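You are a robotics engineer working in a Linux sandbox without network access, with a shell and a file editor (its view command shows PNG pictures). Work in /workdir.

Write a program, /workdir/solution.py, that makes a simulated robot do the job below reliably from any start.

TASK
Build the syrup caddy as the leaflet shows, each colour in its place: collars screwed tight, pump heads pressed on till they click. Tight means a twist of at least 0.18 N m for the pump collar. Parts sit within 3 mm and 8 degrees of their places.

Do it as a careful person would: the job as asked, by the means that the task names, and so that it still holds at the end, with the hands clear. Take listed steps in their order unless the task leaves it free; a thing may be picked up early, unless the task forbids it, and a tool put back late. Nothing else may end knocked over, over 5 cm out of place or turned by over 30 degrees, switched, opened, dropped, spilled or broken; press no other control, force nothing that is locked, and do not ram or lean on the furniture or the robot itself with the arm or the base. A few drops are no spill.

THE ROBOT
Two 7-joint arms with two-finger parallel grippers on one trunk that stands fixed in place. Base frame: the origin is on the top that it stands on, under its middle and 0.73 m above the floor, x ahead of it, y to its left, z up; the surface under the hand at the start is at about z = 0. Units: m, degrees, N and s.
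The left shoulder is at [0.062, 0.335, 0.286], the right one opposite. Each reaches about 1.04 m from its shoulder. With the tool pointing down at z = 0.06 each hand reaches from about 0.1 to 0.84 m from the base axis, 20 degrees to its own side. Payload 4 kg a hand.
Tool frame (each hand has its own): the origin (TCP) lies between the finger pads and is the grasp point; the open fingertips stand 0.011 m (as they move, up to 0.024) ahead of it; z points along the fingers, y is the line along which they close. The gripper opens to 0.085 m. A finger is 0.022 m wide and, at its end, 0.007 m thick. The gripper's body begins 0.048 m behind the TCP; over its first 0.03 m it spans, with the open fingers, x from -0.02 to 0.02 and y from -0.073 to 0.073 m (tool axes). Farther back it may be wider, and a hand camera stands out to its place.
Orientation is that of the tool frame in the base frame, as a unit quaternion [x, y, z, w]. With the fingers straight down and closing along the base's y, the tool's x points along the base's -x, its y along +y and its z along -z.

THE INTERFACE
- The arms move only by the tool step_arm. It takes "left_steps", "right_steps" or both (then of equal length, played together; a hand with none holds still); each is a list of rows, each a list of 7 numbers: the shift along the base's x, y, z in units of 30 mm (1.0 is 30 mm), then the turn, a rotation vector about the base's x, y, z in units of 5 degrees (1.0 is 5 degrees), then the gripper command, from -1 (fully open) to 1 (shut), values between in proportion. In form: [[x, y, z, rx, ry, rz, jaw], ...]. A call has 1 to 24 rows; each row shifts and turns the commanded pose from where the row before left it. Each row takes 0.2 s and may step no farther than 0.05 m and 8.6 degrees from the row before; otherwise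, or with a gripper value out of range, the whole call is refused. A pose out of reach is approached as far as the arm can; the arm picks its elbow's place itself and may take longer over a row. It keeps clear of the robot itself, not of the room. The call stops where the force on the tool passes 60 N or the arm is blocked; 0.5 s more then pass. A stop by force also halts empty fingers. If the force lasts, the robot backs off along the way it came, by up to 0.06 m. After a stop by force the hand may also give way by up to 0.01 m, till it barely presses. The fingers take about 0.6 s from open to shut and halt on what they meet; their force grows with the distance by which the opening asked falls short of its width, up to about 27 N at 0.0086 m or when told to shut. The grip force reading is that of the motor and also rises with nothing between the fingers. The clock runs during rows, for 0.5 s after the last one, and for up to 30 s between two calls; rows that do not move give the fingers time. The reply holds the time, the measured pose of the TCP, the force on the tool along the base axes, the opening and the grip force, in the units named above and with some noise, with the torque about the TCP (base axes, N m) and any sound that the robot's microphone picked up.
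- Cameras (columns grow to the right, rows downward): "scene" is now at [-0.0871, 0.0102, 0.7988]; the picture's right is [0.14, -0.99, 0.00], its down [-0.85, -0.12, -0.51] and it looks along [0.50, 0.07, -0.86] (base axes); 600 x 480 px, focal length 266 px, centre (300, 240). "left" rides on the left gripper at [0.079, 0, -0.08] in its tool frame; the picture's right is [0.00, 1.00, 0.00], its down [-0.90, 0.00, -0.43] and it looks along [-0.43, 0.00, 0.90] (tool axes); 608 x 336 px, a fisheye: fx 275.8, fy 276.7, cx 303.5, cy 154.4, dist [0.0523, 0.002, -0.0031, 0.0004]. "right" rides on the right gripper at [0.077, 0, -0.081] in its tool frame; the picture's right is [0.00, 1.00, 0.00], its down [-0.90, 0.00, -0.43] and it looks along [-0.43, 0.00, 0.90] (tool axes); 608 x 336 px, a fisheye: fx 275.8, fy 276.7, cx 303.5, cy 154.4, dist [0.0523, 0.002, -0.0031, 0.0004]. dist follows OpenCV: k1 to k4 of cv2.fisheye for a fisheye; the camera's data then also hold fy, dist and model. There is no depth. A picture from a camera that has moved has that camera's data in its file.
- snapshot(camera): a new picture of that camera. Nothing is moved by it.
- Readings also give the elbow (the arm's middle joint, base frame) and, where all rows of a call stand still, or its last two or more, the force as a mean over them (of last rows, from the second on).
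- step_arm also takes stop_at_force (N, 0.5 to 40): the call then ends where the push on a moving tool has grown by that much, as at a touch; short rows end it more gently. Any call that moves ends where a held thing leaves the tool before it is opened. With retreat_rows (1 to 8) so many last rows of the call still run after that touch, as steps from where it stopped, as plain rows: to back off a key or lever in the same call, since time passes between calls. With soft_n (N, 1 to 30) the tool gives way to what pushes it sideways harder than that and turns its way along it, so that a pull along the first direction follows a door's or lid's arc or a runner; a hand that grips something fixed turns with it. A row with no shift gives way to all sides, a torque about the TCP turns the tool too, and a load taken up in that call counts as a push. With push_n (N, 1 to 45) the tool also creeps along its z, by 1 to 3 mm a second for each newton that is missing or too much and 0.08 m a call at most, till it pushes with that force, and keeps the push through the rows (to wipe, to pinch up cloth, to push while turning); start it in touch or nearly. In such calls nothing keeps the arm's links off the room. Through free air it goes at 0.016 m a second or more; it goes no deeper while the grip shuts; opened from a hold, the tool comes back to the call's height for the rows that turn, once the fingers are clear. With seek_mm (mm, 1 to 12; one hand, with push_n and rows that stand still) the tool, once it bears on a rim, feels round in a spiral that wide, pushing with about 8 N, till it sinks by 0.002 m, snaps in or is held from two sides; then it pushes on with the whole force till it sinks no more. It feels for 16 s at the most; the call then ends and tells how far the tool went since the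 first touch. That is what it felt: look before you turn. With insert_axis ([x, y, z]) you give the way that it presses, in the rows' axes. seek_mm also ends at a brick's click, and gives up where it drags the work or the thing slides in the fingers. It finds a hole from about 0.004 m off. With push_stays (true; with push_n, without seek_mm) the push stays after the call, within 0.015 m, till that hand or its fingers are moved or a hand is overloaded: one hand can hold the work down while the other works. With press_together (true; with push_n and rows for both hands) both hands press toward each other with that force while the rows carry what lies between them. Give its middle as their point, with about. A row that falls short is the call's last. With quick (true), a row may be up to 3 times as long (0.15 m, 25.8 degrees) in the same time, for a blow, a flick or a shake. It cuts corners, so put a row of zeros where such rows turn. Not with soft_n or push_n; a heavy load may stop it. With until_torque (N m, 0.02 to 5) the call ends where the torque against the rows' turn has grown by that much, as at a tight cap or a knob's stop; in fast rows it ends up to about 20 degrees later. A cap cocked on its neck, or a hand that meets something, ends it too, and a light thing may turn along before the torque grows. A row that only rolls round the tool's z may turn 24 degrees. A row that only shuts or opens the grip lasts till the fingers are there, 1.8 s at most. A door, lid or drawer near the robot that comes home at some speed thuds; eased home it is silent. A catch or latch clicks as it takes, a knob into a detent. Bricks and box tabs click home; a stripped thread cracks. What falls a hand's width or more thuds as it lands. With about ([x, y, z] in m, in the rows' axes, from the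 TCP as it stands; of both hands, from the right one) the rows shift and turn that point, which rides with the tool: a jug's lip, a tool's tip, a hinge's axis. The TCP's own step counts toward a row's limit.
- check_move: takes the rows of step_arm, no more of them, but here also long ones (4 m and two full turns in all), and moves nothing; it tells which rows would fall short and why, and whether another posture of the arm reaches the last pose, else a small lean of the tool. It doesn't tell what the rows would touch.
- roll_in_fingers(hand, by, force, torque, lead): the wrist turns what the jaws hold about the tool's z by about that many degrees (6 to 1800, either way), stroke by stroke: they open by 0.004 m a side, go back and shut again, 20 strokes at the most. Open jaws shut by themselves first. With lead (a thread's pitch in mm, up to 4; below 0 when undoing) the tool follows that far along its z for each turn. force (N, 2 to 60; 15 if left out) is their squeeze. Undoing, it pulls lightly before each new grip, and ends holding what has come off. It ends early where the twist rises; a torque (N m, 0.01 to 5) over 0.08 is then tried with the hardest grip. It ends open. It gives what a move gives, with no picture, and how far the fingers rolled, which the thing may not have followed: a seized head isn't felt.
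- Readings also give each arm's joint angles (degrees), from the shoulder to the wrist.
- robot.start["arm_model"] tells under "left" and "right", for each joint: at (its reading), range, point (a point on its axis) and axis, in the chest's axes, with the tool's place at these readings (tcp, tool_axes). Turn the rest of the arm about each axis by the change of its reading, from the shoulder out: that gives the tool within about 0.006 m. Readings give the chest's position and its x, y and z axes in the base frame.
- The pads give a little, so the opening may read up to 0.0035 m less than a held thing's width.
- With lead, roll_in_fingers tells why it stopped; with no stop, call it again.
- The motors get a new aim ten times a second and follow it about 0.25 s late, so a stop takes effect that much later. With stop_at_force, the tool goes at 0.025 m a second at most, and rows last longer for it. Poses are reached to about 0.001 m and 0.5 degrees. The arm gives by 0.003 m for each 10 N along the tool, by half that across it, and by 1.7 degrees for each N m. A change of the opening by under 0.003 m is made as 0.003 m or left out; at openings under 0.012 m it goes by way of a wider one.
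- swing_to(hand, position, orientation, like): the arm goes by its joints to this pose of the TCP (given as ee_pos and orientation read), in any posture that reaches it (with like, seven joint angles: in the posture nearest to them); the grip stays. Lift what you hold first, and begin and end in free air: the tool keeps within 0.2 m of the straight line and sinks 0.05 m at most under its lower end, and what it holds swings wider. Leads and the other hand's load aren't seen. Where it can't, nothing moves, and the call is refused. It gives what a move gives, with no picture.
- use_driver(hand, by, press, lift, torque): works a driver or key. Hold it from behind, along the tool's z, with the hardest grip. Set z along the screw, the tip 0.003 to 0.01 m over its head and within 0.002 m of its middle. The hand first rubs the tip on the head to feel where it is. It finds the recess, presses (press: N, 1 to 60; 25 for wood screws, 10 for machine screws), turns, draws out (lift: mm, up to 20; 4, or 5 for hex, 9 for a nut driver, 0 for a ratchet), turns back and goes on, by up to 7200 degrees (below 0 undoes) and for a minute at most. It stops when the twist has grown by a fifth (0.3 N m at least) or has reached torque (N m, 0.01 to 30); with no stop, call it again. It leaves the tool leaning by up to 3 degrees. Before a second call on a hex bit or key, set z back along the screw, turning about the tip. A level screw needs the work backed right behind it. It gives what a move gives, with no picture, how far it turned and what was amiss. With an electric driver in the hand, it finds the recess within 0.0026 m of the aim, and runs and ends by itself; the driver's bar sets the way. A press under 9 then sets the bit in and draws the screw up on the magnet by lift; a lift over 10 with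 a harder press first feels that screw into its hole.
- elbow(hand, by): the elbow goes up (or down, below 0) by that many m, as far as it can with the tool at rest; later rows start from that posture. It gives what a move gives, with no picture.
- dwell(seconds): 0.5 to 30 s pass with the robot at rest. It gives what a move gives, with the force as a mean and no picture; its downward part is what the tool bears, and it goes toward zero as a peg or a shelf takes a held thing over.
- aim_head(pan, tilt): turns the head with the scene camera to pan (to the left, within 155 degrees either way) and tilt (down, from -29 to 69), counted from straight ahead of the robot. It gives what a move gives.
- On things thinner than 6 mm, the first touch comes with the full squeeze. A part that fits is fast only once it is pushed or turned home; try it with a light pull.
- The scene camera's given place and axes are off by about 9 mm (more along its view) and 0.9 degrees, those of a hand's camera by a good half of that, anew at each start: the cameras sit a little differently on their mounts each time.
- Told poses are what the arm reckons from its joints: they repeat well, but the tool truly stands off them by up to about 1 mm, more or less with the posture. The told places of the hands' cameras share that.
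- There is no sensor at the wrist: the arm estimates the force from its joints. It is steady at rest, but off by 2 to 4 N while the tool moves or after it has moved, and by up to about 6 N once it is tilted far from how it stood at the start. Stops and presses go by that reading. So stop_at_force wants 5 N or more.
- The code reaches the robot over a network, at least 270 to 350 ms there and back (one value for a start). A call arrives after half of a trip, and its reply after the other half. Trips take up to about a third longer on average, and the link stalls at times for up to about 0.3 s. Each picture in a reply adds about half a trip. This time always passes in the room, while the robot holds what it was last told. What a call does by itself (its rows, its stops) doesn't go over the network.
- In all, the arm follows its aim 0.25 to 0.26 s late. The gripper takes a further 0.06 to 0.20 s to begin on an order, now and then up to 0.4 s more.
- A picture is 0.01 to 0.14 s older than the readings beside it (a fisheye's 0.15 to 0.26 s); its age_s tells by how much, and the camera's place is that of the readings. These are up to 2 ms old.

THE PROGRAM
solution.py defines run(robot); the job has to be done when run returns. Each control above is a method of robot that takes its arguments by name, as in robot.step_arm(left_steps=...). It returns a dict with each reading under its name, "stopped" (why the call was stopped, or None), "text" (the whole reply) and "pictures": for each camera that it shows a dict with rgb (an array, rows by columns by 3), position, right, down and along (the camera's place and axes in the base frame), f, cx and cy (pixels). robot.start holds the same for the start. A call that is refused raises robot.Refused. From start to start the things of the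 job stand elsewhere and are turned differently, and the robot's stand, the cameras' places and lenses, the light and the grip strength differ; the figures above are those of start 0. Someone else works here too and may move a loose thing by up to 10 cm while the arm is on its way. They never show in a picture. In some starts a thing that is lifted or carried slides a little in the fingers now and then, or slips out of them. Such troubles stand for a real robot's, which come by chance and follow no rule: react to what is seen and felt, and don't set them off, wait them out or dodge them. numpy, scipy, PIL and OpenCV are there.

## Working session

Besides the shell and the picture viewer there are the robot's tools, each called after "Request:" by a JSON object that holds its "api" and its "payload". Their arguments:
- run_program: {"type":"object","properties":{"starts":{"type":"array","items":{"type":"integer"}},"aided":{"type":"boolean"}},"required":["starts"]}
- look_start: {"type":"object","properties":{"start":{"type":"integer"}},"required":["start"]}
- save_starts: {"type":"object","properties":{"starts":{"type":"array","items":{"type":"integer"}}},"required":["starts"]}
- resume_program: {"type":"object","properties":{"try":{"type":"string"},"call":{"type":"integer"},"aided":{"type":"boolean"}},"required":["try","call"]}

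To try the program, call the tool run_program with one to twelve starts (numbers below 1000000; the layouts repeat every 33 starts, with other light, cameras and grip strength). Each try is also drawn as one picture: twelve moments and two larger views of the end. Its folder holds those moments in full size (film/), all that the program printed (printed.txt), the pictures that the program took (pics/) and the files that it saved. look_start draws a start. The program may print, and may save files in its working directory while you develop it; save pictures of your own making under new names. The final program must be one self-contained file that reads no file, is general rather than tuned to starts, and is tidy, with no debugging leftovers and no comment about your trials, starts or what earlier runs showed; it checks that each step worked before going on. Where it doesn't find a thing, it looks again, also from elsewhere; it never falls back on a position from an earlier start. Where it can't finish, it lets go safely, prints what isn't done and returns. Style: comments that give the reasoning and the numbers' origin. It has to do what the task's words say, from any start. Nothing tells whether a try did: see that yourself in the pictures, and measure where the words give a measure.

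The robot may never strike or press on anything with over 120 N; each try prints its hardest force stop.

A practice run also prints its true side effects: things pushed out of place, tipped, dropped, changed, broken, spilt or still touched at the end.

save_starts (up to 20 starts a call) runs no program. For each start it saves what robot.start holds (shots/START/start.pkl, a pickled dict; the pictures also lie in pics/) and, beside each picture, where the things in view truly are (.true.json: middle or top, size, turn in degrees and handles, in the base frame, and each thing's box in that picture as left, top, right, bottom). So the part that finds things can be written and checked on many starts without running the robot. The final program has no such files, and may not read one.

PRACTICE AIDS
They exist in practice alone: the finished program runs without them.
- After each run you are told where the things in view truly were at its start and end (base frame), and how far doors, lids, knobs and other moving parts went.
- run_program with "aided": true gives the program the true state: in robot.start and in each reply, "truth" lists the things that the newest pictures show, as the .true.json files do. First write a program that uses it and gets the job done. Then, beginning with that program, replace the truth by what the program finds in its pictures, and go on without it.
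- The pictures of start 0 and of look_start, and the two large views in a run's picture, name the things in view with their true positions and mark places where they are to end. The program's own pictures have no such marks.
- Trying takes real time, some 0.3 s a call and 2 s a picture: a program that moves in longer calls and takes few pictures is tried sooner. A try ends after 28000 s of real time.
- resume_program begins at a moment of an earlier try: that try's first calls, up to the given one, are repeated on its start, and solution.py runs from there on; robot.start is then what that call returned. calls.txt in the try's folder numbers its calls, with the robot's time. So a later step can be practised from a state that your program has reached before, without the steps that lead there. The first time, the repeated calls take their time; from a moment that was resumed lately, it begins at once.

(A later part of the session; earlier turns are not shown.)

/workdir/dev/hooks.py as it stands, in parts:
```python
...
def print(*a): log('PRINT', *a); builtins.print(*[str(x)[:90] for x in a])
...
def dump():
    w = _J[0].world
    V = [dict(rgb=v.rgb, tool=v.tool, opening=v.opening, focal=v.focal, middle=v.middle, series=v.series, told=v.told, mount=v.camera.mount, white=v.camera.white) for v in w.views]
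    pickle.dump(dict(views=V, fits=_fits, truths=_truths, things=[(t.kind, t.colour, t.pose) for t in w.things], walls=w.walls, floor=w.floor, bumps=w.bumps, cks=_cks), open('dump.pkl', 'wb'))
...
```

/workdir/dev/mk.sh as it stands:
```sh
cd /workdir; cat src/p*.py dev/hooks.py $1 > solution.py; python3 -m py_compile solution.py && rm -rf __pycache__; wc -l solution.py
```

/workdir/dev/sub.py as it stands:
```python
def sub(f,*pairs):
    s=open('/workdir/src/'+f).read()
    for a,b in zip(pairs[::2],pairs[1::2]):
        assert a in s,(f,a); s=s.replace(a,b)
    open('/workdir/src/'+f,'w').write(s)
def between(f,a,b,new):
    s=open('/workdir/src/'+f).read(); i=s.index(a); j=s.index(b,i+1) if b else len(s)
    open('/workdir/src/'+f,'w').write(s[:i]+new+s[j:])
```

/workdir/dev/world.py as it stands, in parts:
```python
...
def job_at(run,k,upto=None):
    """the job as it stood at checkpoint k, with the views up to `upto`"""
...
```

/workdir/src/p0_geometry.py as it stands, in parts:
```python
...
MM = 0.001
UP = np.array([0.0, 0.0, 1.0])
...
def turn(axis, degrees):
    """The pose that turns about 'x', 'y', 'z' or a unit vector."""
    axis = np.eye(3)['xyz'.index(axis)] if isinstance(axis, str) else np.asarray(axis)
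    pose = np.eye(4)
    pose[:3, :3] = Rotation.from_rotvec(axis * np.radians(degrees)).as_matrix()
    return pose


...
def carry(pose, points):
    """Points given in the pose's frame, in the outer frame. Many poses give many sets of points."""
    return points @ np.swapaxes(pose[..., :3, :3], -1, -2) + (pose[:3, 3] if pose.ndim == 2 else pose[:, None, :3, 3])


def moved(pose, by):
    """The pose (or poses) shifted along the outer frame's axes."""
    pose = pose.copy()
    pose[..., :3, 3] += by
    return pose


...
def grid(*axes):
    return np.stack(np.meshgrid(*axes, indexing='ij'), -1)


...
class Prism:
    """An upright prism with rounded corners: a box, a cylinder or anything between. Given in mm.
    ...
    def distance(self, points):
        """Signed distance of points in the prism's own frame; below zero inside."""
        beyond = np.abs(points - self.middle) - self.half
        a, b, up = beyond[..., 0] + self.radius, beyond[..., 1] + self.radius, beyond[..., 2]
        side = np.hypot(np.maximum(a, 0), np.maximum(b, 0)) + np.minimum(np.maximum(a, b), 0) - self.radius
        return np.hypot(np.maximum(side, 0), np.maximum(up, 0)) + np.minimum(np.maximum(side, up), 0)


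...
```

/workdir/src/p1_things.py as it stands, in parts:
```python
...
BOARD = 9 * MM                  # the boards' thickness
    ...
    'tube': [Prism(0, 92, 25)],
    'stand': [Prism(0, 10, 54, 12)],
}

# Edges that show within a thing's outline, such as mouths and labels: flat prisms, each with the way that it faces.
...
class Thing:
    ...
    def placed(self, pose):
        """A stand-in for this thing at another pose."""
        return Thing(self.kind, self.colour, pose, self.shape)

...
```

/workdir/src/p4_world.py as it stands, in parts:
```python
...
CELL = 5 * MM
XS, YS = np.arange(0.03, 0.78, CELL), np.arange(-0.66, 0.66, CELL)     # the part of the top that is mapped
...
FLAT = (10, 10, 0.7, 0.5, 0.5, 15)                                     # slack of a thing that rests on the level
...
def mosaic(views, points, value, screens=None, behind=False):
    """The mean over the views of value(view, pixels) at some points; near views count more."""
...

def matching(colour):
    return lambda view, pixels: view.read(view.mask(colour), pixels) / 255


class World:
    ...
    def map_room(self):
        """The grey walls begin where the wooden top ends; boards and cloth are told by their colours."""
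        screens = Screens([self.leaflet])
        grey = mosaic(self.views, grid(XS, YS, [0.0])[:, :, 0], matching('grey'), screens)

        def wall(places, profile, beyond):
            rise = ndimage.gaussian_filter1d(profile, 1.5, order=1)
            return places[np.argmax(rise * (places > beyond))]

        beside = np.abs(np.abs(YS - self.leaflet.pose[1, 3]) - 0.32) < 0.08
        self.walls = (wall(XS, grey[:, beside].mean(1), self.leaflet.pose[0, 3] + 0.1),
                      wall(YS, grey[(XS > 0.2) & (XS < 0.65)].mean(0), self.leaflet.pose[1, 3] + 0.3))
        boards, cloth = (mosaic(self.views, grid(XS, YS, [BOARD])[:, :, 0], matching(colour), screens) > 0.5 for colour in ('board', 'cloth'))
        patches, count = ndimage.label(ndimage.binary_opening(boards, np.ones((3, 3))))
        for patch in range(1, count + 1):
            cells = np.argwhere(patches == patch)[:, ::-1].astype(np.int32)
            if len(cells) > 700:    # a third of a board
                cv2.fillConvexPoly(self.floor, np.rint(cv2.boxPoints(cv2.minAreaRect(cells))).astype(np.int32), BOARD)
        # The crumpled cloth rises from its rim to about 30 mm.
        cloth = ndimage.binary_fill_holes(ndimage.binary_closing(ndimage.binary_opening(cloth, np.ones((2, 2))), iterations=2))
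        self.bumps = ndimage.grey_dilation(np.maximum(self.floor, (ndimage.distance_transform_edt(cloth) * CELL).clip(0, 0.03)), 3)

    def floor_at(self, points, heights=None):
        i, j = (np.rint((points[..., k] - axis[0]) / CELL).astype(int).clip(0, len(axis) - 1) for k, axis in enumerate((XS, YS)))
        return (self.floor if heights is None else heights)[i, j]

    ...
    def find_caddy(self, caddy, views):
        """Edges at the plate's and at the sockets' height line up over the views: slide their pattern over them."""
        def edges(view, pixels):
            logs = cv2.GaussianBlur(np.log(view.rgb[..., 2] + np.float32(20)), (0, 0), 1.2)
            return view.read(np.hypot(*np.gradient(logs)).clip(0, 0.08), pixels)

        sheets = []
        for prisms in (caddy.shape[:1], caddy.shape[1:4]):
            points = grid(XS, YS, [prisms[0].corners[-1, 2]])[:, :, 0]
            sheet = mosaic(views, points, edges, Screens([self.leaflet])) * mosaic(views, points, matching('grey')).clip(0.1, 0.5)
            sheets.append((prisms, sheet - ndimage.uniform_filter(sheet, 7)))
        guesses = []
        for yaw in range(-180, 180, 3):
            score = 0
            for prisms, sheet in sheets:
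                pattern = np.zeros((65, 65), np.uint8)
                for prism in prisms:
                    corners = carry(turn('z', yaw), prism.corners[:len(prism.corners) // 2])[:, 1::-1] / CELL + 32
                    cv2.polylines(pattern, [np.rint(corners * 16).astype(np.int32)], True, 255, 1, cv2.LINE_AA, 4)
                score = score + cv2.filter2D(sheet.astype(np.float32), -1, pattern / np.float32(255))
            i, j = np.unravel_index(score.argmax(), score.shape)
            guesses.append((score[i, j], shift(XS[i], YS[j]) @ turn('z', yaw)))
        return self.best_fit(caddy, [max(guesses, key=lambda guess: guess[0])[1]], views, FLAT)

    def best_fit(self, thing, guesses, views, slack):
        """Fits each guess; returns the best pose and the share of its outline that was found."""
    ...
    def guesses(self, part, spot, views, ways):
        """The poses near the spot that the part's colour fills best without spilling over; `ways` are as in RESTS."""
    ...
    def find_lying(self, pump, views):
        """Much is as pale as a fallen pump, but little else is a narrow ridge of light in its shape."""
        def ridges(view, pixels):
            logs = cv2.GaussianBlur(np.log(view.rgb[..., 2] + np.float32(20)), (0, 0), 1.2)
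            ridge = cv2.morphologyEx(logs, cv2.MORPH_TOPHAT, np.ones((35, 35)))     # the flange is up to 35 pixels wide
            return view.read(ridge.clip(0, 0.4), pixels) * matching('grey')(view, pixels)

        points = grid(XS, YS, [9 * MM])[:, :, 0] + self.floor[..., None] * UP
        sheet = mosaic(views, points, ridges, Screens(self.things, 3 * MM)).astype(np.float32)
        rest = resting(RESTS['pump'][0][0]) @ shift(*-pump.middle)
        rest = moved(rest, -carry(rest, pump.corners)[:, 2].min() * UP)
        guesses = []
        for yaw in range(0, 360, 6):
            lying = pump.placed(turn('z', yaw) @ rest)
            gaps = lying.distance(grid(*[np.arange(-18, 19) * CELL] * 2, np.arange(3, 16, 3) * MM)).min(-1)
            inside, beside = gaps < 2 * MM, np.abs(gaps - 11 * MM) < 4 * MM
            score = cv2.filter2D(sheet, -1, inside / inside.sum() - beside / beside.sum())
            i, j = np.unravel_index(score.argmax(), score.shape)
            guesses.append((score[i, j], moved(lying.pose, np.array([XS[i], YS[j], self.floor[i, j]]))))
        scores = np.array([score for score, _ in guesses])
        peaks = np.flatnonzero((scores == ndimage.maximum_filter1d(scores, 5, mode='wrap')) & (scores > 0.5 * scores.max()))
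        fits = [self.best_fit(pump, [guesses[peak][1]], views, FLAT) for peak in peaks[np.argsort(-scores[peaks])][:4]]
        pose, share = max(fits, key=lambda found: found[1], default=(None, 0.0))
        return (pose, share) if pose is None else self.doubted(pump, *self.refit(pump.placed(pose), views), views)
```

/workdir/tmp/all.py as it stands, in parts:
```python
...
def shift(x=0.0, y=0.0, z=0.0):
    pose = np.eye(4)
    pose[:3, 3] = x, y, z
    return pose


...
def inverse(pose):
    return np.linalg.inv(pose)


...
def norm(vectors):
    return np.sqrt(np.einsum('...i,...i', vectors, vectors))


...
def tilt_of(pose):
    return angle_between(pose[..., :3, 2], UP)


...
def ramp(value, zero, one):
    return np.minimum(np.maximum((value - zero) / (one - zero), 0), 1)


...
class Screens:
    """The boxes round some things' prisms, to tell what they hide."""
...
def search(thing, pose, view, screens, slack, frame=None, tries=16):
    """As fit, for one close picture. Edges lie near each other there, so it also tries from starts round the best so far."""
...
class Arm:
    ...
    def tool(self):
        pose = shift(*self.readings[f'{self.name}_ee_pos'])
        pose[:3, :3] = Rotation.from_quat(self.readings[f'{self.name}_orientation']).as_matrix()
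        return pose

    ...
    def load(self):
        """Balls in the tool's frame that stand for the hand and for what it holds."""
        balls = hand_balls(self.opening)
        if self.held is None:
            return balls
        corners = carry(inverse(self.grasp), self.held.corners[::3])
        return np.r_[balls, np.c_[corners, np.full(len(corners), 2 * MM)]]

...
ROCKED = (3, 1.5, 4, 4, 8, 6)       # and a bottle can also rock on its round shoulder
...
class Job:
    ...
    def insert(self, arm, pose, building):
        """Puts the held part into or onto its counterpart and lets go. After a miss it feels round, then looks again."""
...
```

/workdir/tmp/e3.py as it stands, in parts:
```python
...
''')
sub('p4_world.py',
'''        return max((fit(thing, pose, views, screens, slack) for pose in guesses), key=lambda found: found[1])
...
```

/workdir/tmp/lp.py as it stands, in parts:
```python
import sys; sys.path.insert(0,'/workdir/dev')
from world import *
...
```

View /workdir/tmp/a.png

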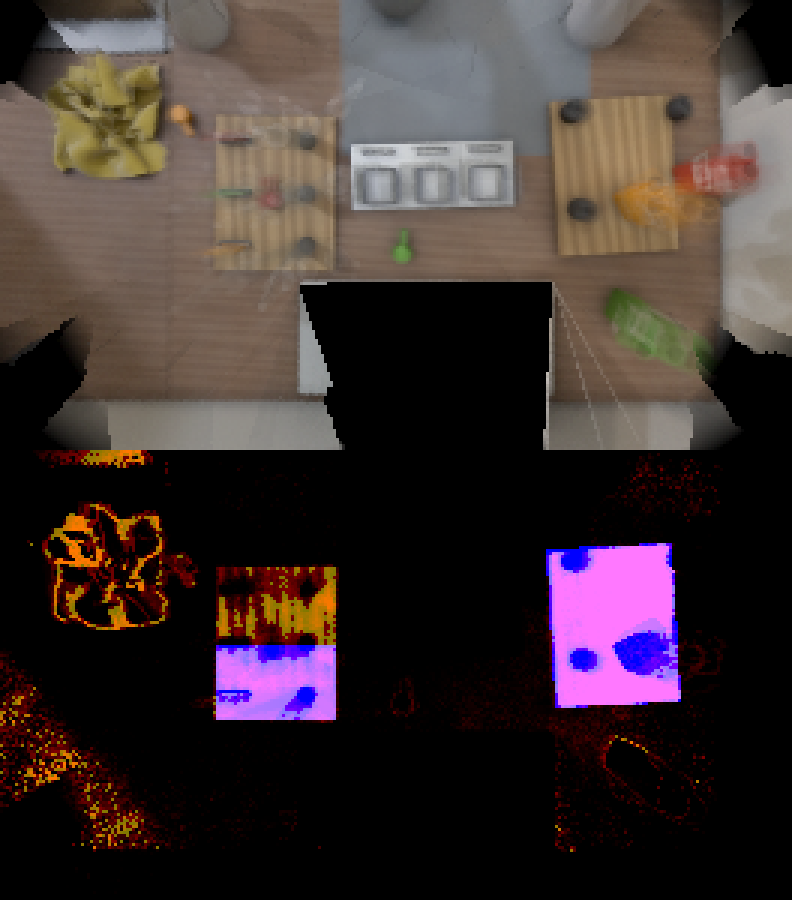

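```bash
cd /workdir && cat > tmp/a.py <<'E'
import pickle,glob,numpy as np,cv2
from scipy import ndimage
A=pickle.load(open('/workdir/tmp/allt.pkl','rb')); print(sorted({x['name'] for x in A[0]}))
for d in sorted(glob.glob('/workdir/runs/01[4-8]_start*')):
    try: D=pickle.load(open(d+'/dump.pkl','rb'))
    except Exception: continue
    L,n=ndimage.label(D['floor']>0); s=''
    for k in range(1,n+1):
        (cx,cy),(w,h),a=cv2.minAreaRect(np.argwhere(L==k).astype(np.int32))
        if a>45: w,h,a=h,w,a-90
        s+=' %dx%d@%d'%(w*5,h*5,a)
    print(d[18:].replace('start','')+s,end=' |')
E
python3 tmp/a.py
```

```text
['ginger name plate', 'ginger pump bottle', 'lime name plate', 'lime pump bottle', 'mango name plate', 'mango pump bottle', 'pump collar', 'pump head', 'syrup caddy', 'syrup pump']
0 268x206@8 263x205@2 |1 267x207@9 254x202@-2 |11 264x209@2 245x195@0 |12 260x200@0 255x195@0 |24 255x195@0 255x200@0 |30 260x200@0 255x195@0 |4 262x209@-2 260x202@-2 |5 260x200@0 250x195@0 |6 260x200@0 255x200@0 |8 267x205@3 255x200@0 |0 268x206@8 263x205@2 |30 260x200@0 255x195@0 |36 271x208@11 255x195@0 |40 255x200@0 250x195@0 |42 268x210@2 255x200@0 |43 259x204@-2 260x200@0 |46 260x200@0 259x199@-2 |47 260x200@0 255x195@0 |48 264x207@-2 264x200@-2 |50 265x210@3 250x195@0 |51 267x212@-10 264x206@7 |52 265x205@4 245x200@0 |20 255x195@0 260x200@0 |21 260x200@0 240x195@0 |22 255x195@0 259x204@0 |23 260x200@0 254x203@2 |25 250x195@0 260x200@0 |26 255x200@0 260x200@0 |27 255x200@0 269x209@-2 |28 260x200@0 255x200@0 |29 263x207@-8 264x205@-2 |31 255x195@0 260x200@0 |32 260x200@0 255x200@0 |42 269x208@2 255x200@0 |106 259x204@0 255x200@0 |112 260x200@0 260x202@-2 |33 268x207@9 260x204@2 |34 272x210@9 264x205@-2 |55 264x207@-2 245x195@0 |66 268x210@8 260x204@2 |67 267x210@9 259x202@-2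 |69 270x208@10 250x195@0 |70 263x210@-2 255x200@0 |73 259x204@0 255x195@0 |79 260x200@0 264x205@-2 |88 255x195@0 264x205@-2 |108 267x208@2 255x195@0 |39 260x200@0 255x195@0 |41 265x210@3 120x195@0 |68 268x207@2 263x204@4 |71 260x200@0 250x195@0 |76 250x200@0 255x200@0 |77 264x207@2 250x195@0 |80 260x195@0 255x195@0 |82 250x195@0 259x204@0 |83 265x210@3 250x195@0 |84 268x213@-10 258x202@9 |85 268x209@4 255x195@0 |
```

```bash
cd /workdir && sed -n 36,137p src/p0_geometry.py | grep -n "def \|class " ; cat > tmp/e.py <<'E'
import sys; sys.path.insert(0,'/workdir/dev')
from sub import *
sub('p4_world.py','''def matching(colour):''','''def slide(sheet, thing, heights, band):
    """Slides a thing's plan over a map, to where the map is highest under it and lowest in a band round it.

    Returns that difference and the thing's pose there. The band's edges are distances from the thing.
    """
    across = np.arange(-1, 1.001, 1 / round((thing.reach + band[1]) / CELL))
    gaps = thing.distance(grid(*[across * CELL * (len(across) // 2)] * 2, heights)).min(-1)
    under, beside = gaps < band[0] / 3, (gaps > band[0]) & (gaps < band[1])
    score = cv2.filter2D(sheet, -1, under / under.sum() - beside / beside.sum())
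    i, j = np.unravel_index(score.argmax(), score.shape)
    return score[i, j], moved(thing.pose, np.array([XS[i], YS[j], 0]))


def matching(colour):''')
between('p4_world.py',"        boards, cloth = (mosaic(","        # The crumpled","""        points = grid(XS, YS, [BOARD])[:, :, 0]
        boards, cloth = (mosaic(self.views, points, matching(colour), screens) for colour in ('board', 'cloth'))
        for _ in range(2):
            sheet = ramp(boards, 0.1, 0.5) * (self.floor == 0)
            score, pose = max((slide(sheet, Thing('board', pose=turn('z', yaw)), [BOARD / 2], (0, 0.025)) for yaw in range(-90, 90, 2)),
                              key=lambda found: found[0])
            if score > 0.3:
                self.floor[Thing('board', pose=pose).distance(points) < MM] = BOARD
""")
sub('p4_world.py','binary_opening(cloth, np.ones','binary_opening(cloth > 0.5, np.ones')
between('p4_world.py',"        guesses = []\n        for yaw in range(0, 360, 6):","        scores = np.array([score","""        guesses = [slide(sheet, pump.placed(turn('z', yaw) @ rest), np.arange(3, 16, 3) * MM, (7 * MM, 15 * MM)) for yaw in range(0, 360, 6)]
""")
sub('p4_world.py',"""        fits = [self.best_fit(pump, [guesses[peak][1]], views, FLAT) for peak in peaks[np.argsort(-scores[peaks])][:4]]
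""","""        poses = [guesses[peak][1] for peak in peaks[np.argsort(-scores[peaks])][:4]]
        fits = [self.best_fit(pump, [moved(pose, self.floor_at(carry(pose, pump.middle)) * UP)], views, FLAT) for pose in poses]
""","Screens(self.things, 3 * MM)).astype(np.float32)","Screens(self.things, 3 * MM))",
"""    across = np.arange(-1, 1.001, 1 / round((thing.reach + band[1]) / CELL))
    gaps = thing.distance(grid(*[across * CELL * (len(across) // 2)] * 2, heights)).min(-1)
""","""    half = round((thing.reach + band[1]) / CELL)
    gaps = thing.distance(grid(*[np.arange(-half, half + 1) * CELL] * 2, heights)).min(-1)
""","under, beside = gaps < band[0] / 3,","under, beside = gaps <= band[0] / 3,")
sub('p1_things.py',"""    'stand': [Prism(0, 10, 54, 12)],
""","""    'stand': [Prism(0, 10, 54, 12)],
    'board': [Prism(0, 9, 260, 200)],
""")
E
python3 tmp/e.py; cat > tmp/a.py <<'E'
import sys; sys.path.insert(0,'/workdir/dev')
from world import *
for d in sorted(glob.glob('/workdir/runs/01[678]_start*'))[int(sys.argv[1])::2]:
    j,D=job_at(d[14:],0,18); W=j.world; old=W.floor>0; W.floor=np.zeros_like(W.floor); t=time.time(); W.map_room(); new=W.floor>0
    print(d[23:],'+%d -%d'%((new&~old).sum(),(old&~new).sum()),end=' | ')
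print(time.time()-t)
E
(OMP_NUM_THREADS=1 python3 tmp/a.py 0 > tmp/o0 & OMP_NUM_THREADS=1 python3 tmp/a.py 1 > tmp/o1; wait); cat tmp/o0 tmp/o1; OMP_NUM_THREADS=1 python3 tmp/lp2.py
```

```text
2:def shift(x=0.0, y=0.0, z=0.0):
8:def turn(axis, degrees):
16:def inverse(pose):
20:def carry(pose, points):
25:def moved(pose, by):
32:def norm(vectors):
36:def unit(vectors):
40:def cross(a, b):
45:def angle_between(a, b):
49:def tilt_of(pose):
53:def yaw_of(pose):
57:def upright(pose):
61:def grid(*axes):
65:def tool_pose(x, y, z, yaw=0.0, pitch=0.0):
70:class Prism:
76:    def __init__(self, z0, z1, width, depth=None, radius=None, x=0.0, y=0.0, top=None):
86:    def _ring(width, depth, radius, z):
93:    def distance(self, points):
101:def apart(a, b):
20 +93 -0 | 22 +93 -53 | 25 +133 -0 | 27 +54 -110 | 29 +62 -125 | 32 +41 -0 | 106 +41 -53 | 33 +22 -163 | 55 +206 -62 | 67 +21 -135 | 70 +74 -131 | 79 +45 -49 | 108 +122 -82 | 41 +1145 -94 | 71 +133 -0 | 77 +139 -97 | 82 +174 -94 | 84 +58 -191 | 1.9088308811187744
21 +213 -0 | 23 +66 -25 | 26 +41 -0 | 28 +41 -0 | 31 +93 -0 | 42 +71 -102 | 112 +91 -26 | 34 +6 -228 | 66 +11 -165 | 69 +149 -154 | 73 +93 -53 | 88 +139 -48 | 39 +93 -0 | 68 +35 -107 | 76 +113 -52 | 80 +146 -0 | 83 +167 -94 | 85 +93 -115 | 1.9736545085906982
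014_start0 3 [345.3 -58.6 3.3|t83.7 y11.5] 0.04 None 1.6s
014_start0 15 [44.4 -507.7 -2.9|t83.7 y-122.2] 0.08 None 3.4s
017_start33 3 [295.1 -113.5 12.9|t83.8 y75.8] 0.52 [-1.7 -1.1  1.4] 1.2s
018_start108 3 [481.3 -87.2 3.3|t83.8 y-89.6] 0.67 [-0.2  1.4 -0.2] 1.4s
018_start41 3 [97.2 323.0 3.3|t83.7 y145.0] 0.17 [-142.6  431.6   -8.1] 1.5s
018_start71 3 [424.0 -24.0 4.0|t83.7 y-130.4] 0.61 [-1.5 -0.7  0.5] 1.3s
018_start80 3 [466.8 -118.7 3.9|t83.9 y-127.5] 0.62 [0.5 0.8 0.3] 1.4s
018_start80 15 [466.6 -118.7 3.8|t83.8 y-127.5] 0.66 [0.3 0.8 0.3] 4.0s
```

```bash
cd /workdir && cat dev/H; cat > tmp/a.py <<'E'
import sys; sys.path.insert(0,'/workdir/dev')
from world import *
D=load('018_start80'); bare=Screens([])
f=[f for f in D['fits'] if f[0]==40][0]; v=D['V'][40]; p=Thing('bottle','mango',f[3]); grasp=inverse(f[3])@v.tool
tr=[x for x in D['truths'][40] if 'mango pump bottle' in x['name']][0]
pads=shift(z=.01)
for slid in (0,.007,.014,.021,.028):
    row=''
    for sw in (-45,-30,-16,16,30,45):
        st=moved(v.tool@pads@turn('y',sw)@inverse(pads)@inverse(grasp),-slid*UP)
        q,s=search(p,st,v,bare,ROCKED,v.tool,2)
        row+=' | %3d: %.2f t%2.0f e%2.0f (e0 %2.0f)'%(sw,s,tilt_of(q),1000*norm(carry(q,p.middle)-tr['centre']),1000*norm(carry(st,p.middle)-tr['centre']))
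    print(slid,row)
E
OMP_NUM_THREADS=1 python3 tmp/a.py
```

```text
cd /workdir/dev; export OMP_NUM_THREADS=1
python3 held2.py ../tmp/h1.pkl $(cd ../runs; ls -d 013_start2 013_start14 013_start16 014_start0 014_start1 014_start4) &
python3 held2.py ../tmp/h2.pkl $(cd ../runs; for n in 5 6 8 11 12 24 30; do echo 014_start$n; done); wait
python3 - $1 <<'F'
import pickle,numpy as np,sys
R=pickle.load(open('../tmp/h1.pkl','rb'))+pickle.load(open('../tmp/h2.pkl','rb'))
for k in ('bottle','pump','collar','head','plate'):
    r=[x for x in R if x[3]==k]
    print(k,len(r),'switched',sum(x[8] for x in r),'share %.2f %.2f'%(np.median([x[5] for x in r]),np.median([x[6] for x in r])),*['| %s e%.1f/%.1f t%.1f/%.1f'%(w,*np.percentile([np.linalg.norm(x[7][i][0]) for x in r],(50,95)),*np.percentile([abs(x[7][i][1]-x[7][i][2]) for x in r],(50,95))) for i,w in enumerate(('before','tight','free','chosen'))])
if len(sys.argv)>1:
  for x in sorted(R,key=lambda x:x[3]):
    e=x[7][3]
    if x[8] or np.linalg.norm(e[0])>5 or abs(e[1]-e[2])>4.5: print(x[0],'v%d%s'%(x[1],'+'*x[2]),x[3],x[4][0],'SW'*x[8],' | '.join('%.2f e%.1f t%.0f/%d'%(s,np.linalg.norm(e[0]),e[1],e[2]) for s,e in zip(x[5:7],x[7][1:3])))
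F
0  | -45: 0.04 t43 e31 (e0 32) | -30: 0.20 t32 e31 (e0 31) | -16: 0.14 t17 e28 (e0 30) |  16: 0.07 t19 e30 (e0 29) |  30: 0.06 t31 e29 (e0 29) |  45: 0.07 t38 e28 (e0 28)
0.007  | -45: 0.17 t42 e30 (e0 29) | -30: 0.12 t28 e28 (e0 29) | -16: 0.16 t24 e27 (e0 28) |  16: 0.06 t18 e27 (e0 27) |  30: 0.10 t34 e27 (e0 27) |  45: 0.18 t42 e24 (e0 26)
0.014  | -45: 0.17 t48 e29 (e0 29) | -30: 0.17 t24 e28 (e0 28) | -16: 0.16 t24 e27 (e0 28) |  16: 0.12 t 9 e28 (e0 27) |  30: 0.13 t37 e27 (e0 27) |  45: 0.14 t42 e27 (e0 26)
0.021  | -45: 0.15 t48 e31 (e0 30) | -30: 0.13 t32 e29 (e0 29) | -16: 0.10 t23 e27 (e0 29) |  16: 0.08 t13 e28 (e0 28) |  30: 0.12 t29 e29 (e0 28) |  45: 0.10 t48 e29 (e0 28)
0.028  | -45: 0.15 t49 e34 (e0 33) | -30: 0.12 t33 e32 (e0 32) | -16: 0.07 t21 e32 (e0 32) |  16: 0.05 t14 e33 (e0 31) |  30: 0.04 t23 e33 (e0 31) |  45: 0.06 t45 e31 (e0 32)
```

```bash
cd /workdir && sed -i 's/-slid\*UP)/slid*v.tool[:3,2])/' tmp/a.py && OMP_NUM_THREADS=1 python3 tmp/a.py
```

```text
0  | -45: 0.04 t43 e31 (e0 32) | -30: 0.20 t32 e31 (e0 31) | -16: 0.14 t17 e28 (e0 30) |  16: 0.07 t19 e30 (e0 29) |  30: 0.06 t31 e29 (e0 29) |  45: 0.07 t38 e28 (e0 28)
0.007  | -45: 0.17 t40 e27 (e0 25) | -30: 0.20 t34 e26 (e0 25) | -16: 0.15 t14 e24 (e0 24) |  16: 0.16 t17 e24 (e0 23) |  30: 0.16 t31 e23 (e0 22) |  45: 0.17 t46 e20 (e0 22)
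0.014  | -45: 0.22 t44 e19 (e0 19) | -30: 0.23 t40 e15 (e0 19) | -16: 0.16 t17 e17 (e0 18) |  16: 0.17 t 5 e15 (e0 17) |  30: 0.13 t25 e14 (e0 17) |  45: 0.19 t44 e16 (e0 16)
0.021  | -45: 0.21 t41 e14 (e0 14) | -30: 0.14 t36 e15 (e0 14) | -16: 0.14 t15 e16 (e0 13) |  16: 0.21 t16 e11 (e0 12) |  30: 0.24 t21 e10 (e0 12) |  45: 0.23 t33 e12 (e0 12)
0.028  | -45: 0.23 t48 e14 (e0 12) | -30: 0.13 t31 e14 (e0 11) | -16: 0.09 t15 e12 (e0 11) |  16: 0.24 t19 e11 (e0 11) |  30: 0.29 t26 e 9 (e0 11) |  45: 0.20 t35 e13 (e0 12)
```

```bash
cd /workdir && sh dev/mk.sh && python3 -m pyflakes solution.py 2>/dev/null | head; cat src/p*.py | awk 'length>120' | wc -l; cat src/p*.py | awk 'length>132' | wc -l
```

```text
2296 solution.py
76
20
```

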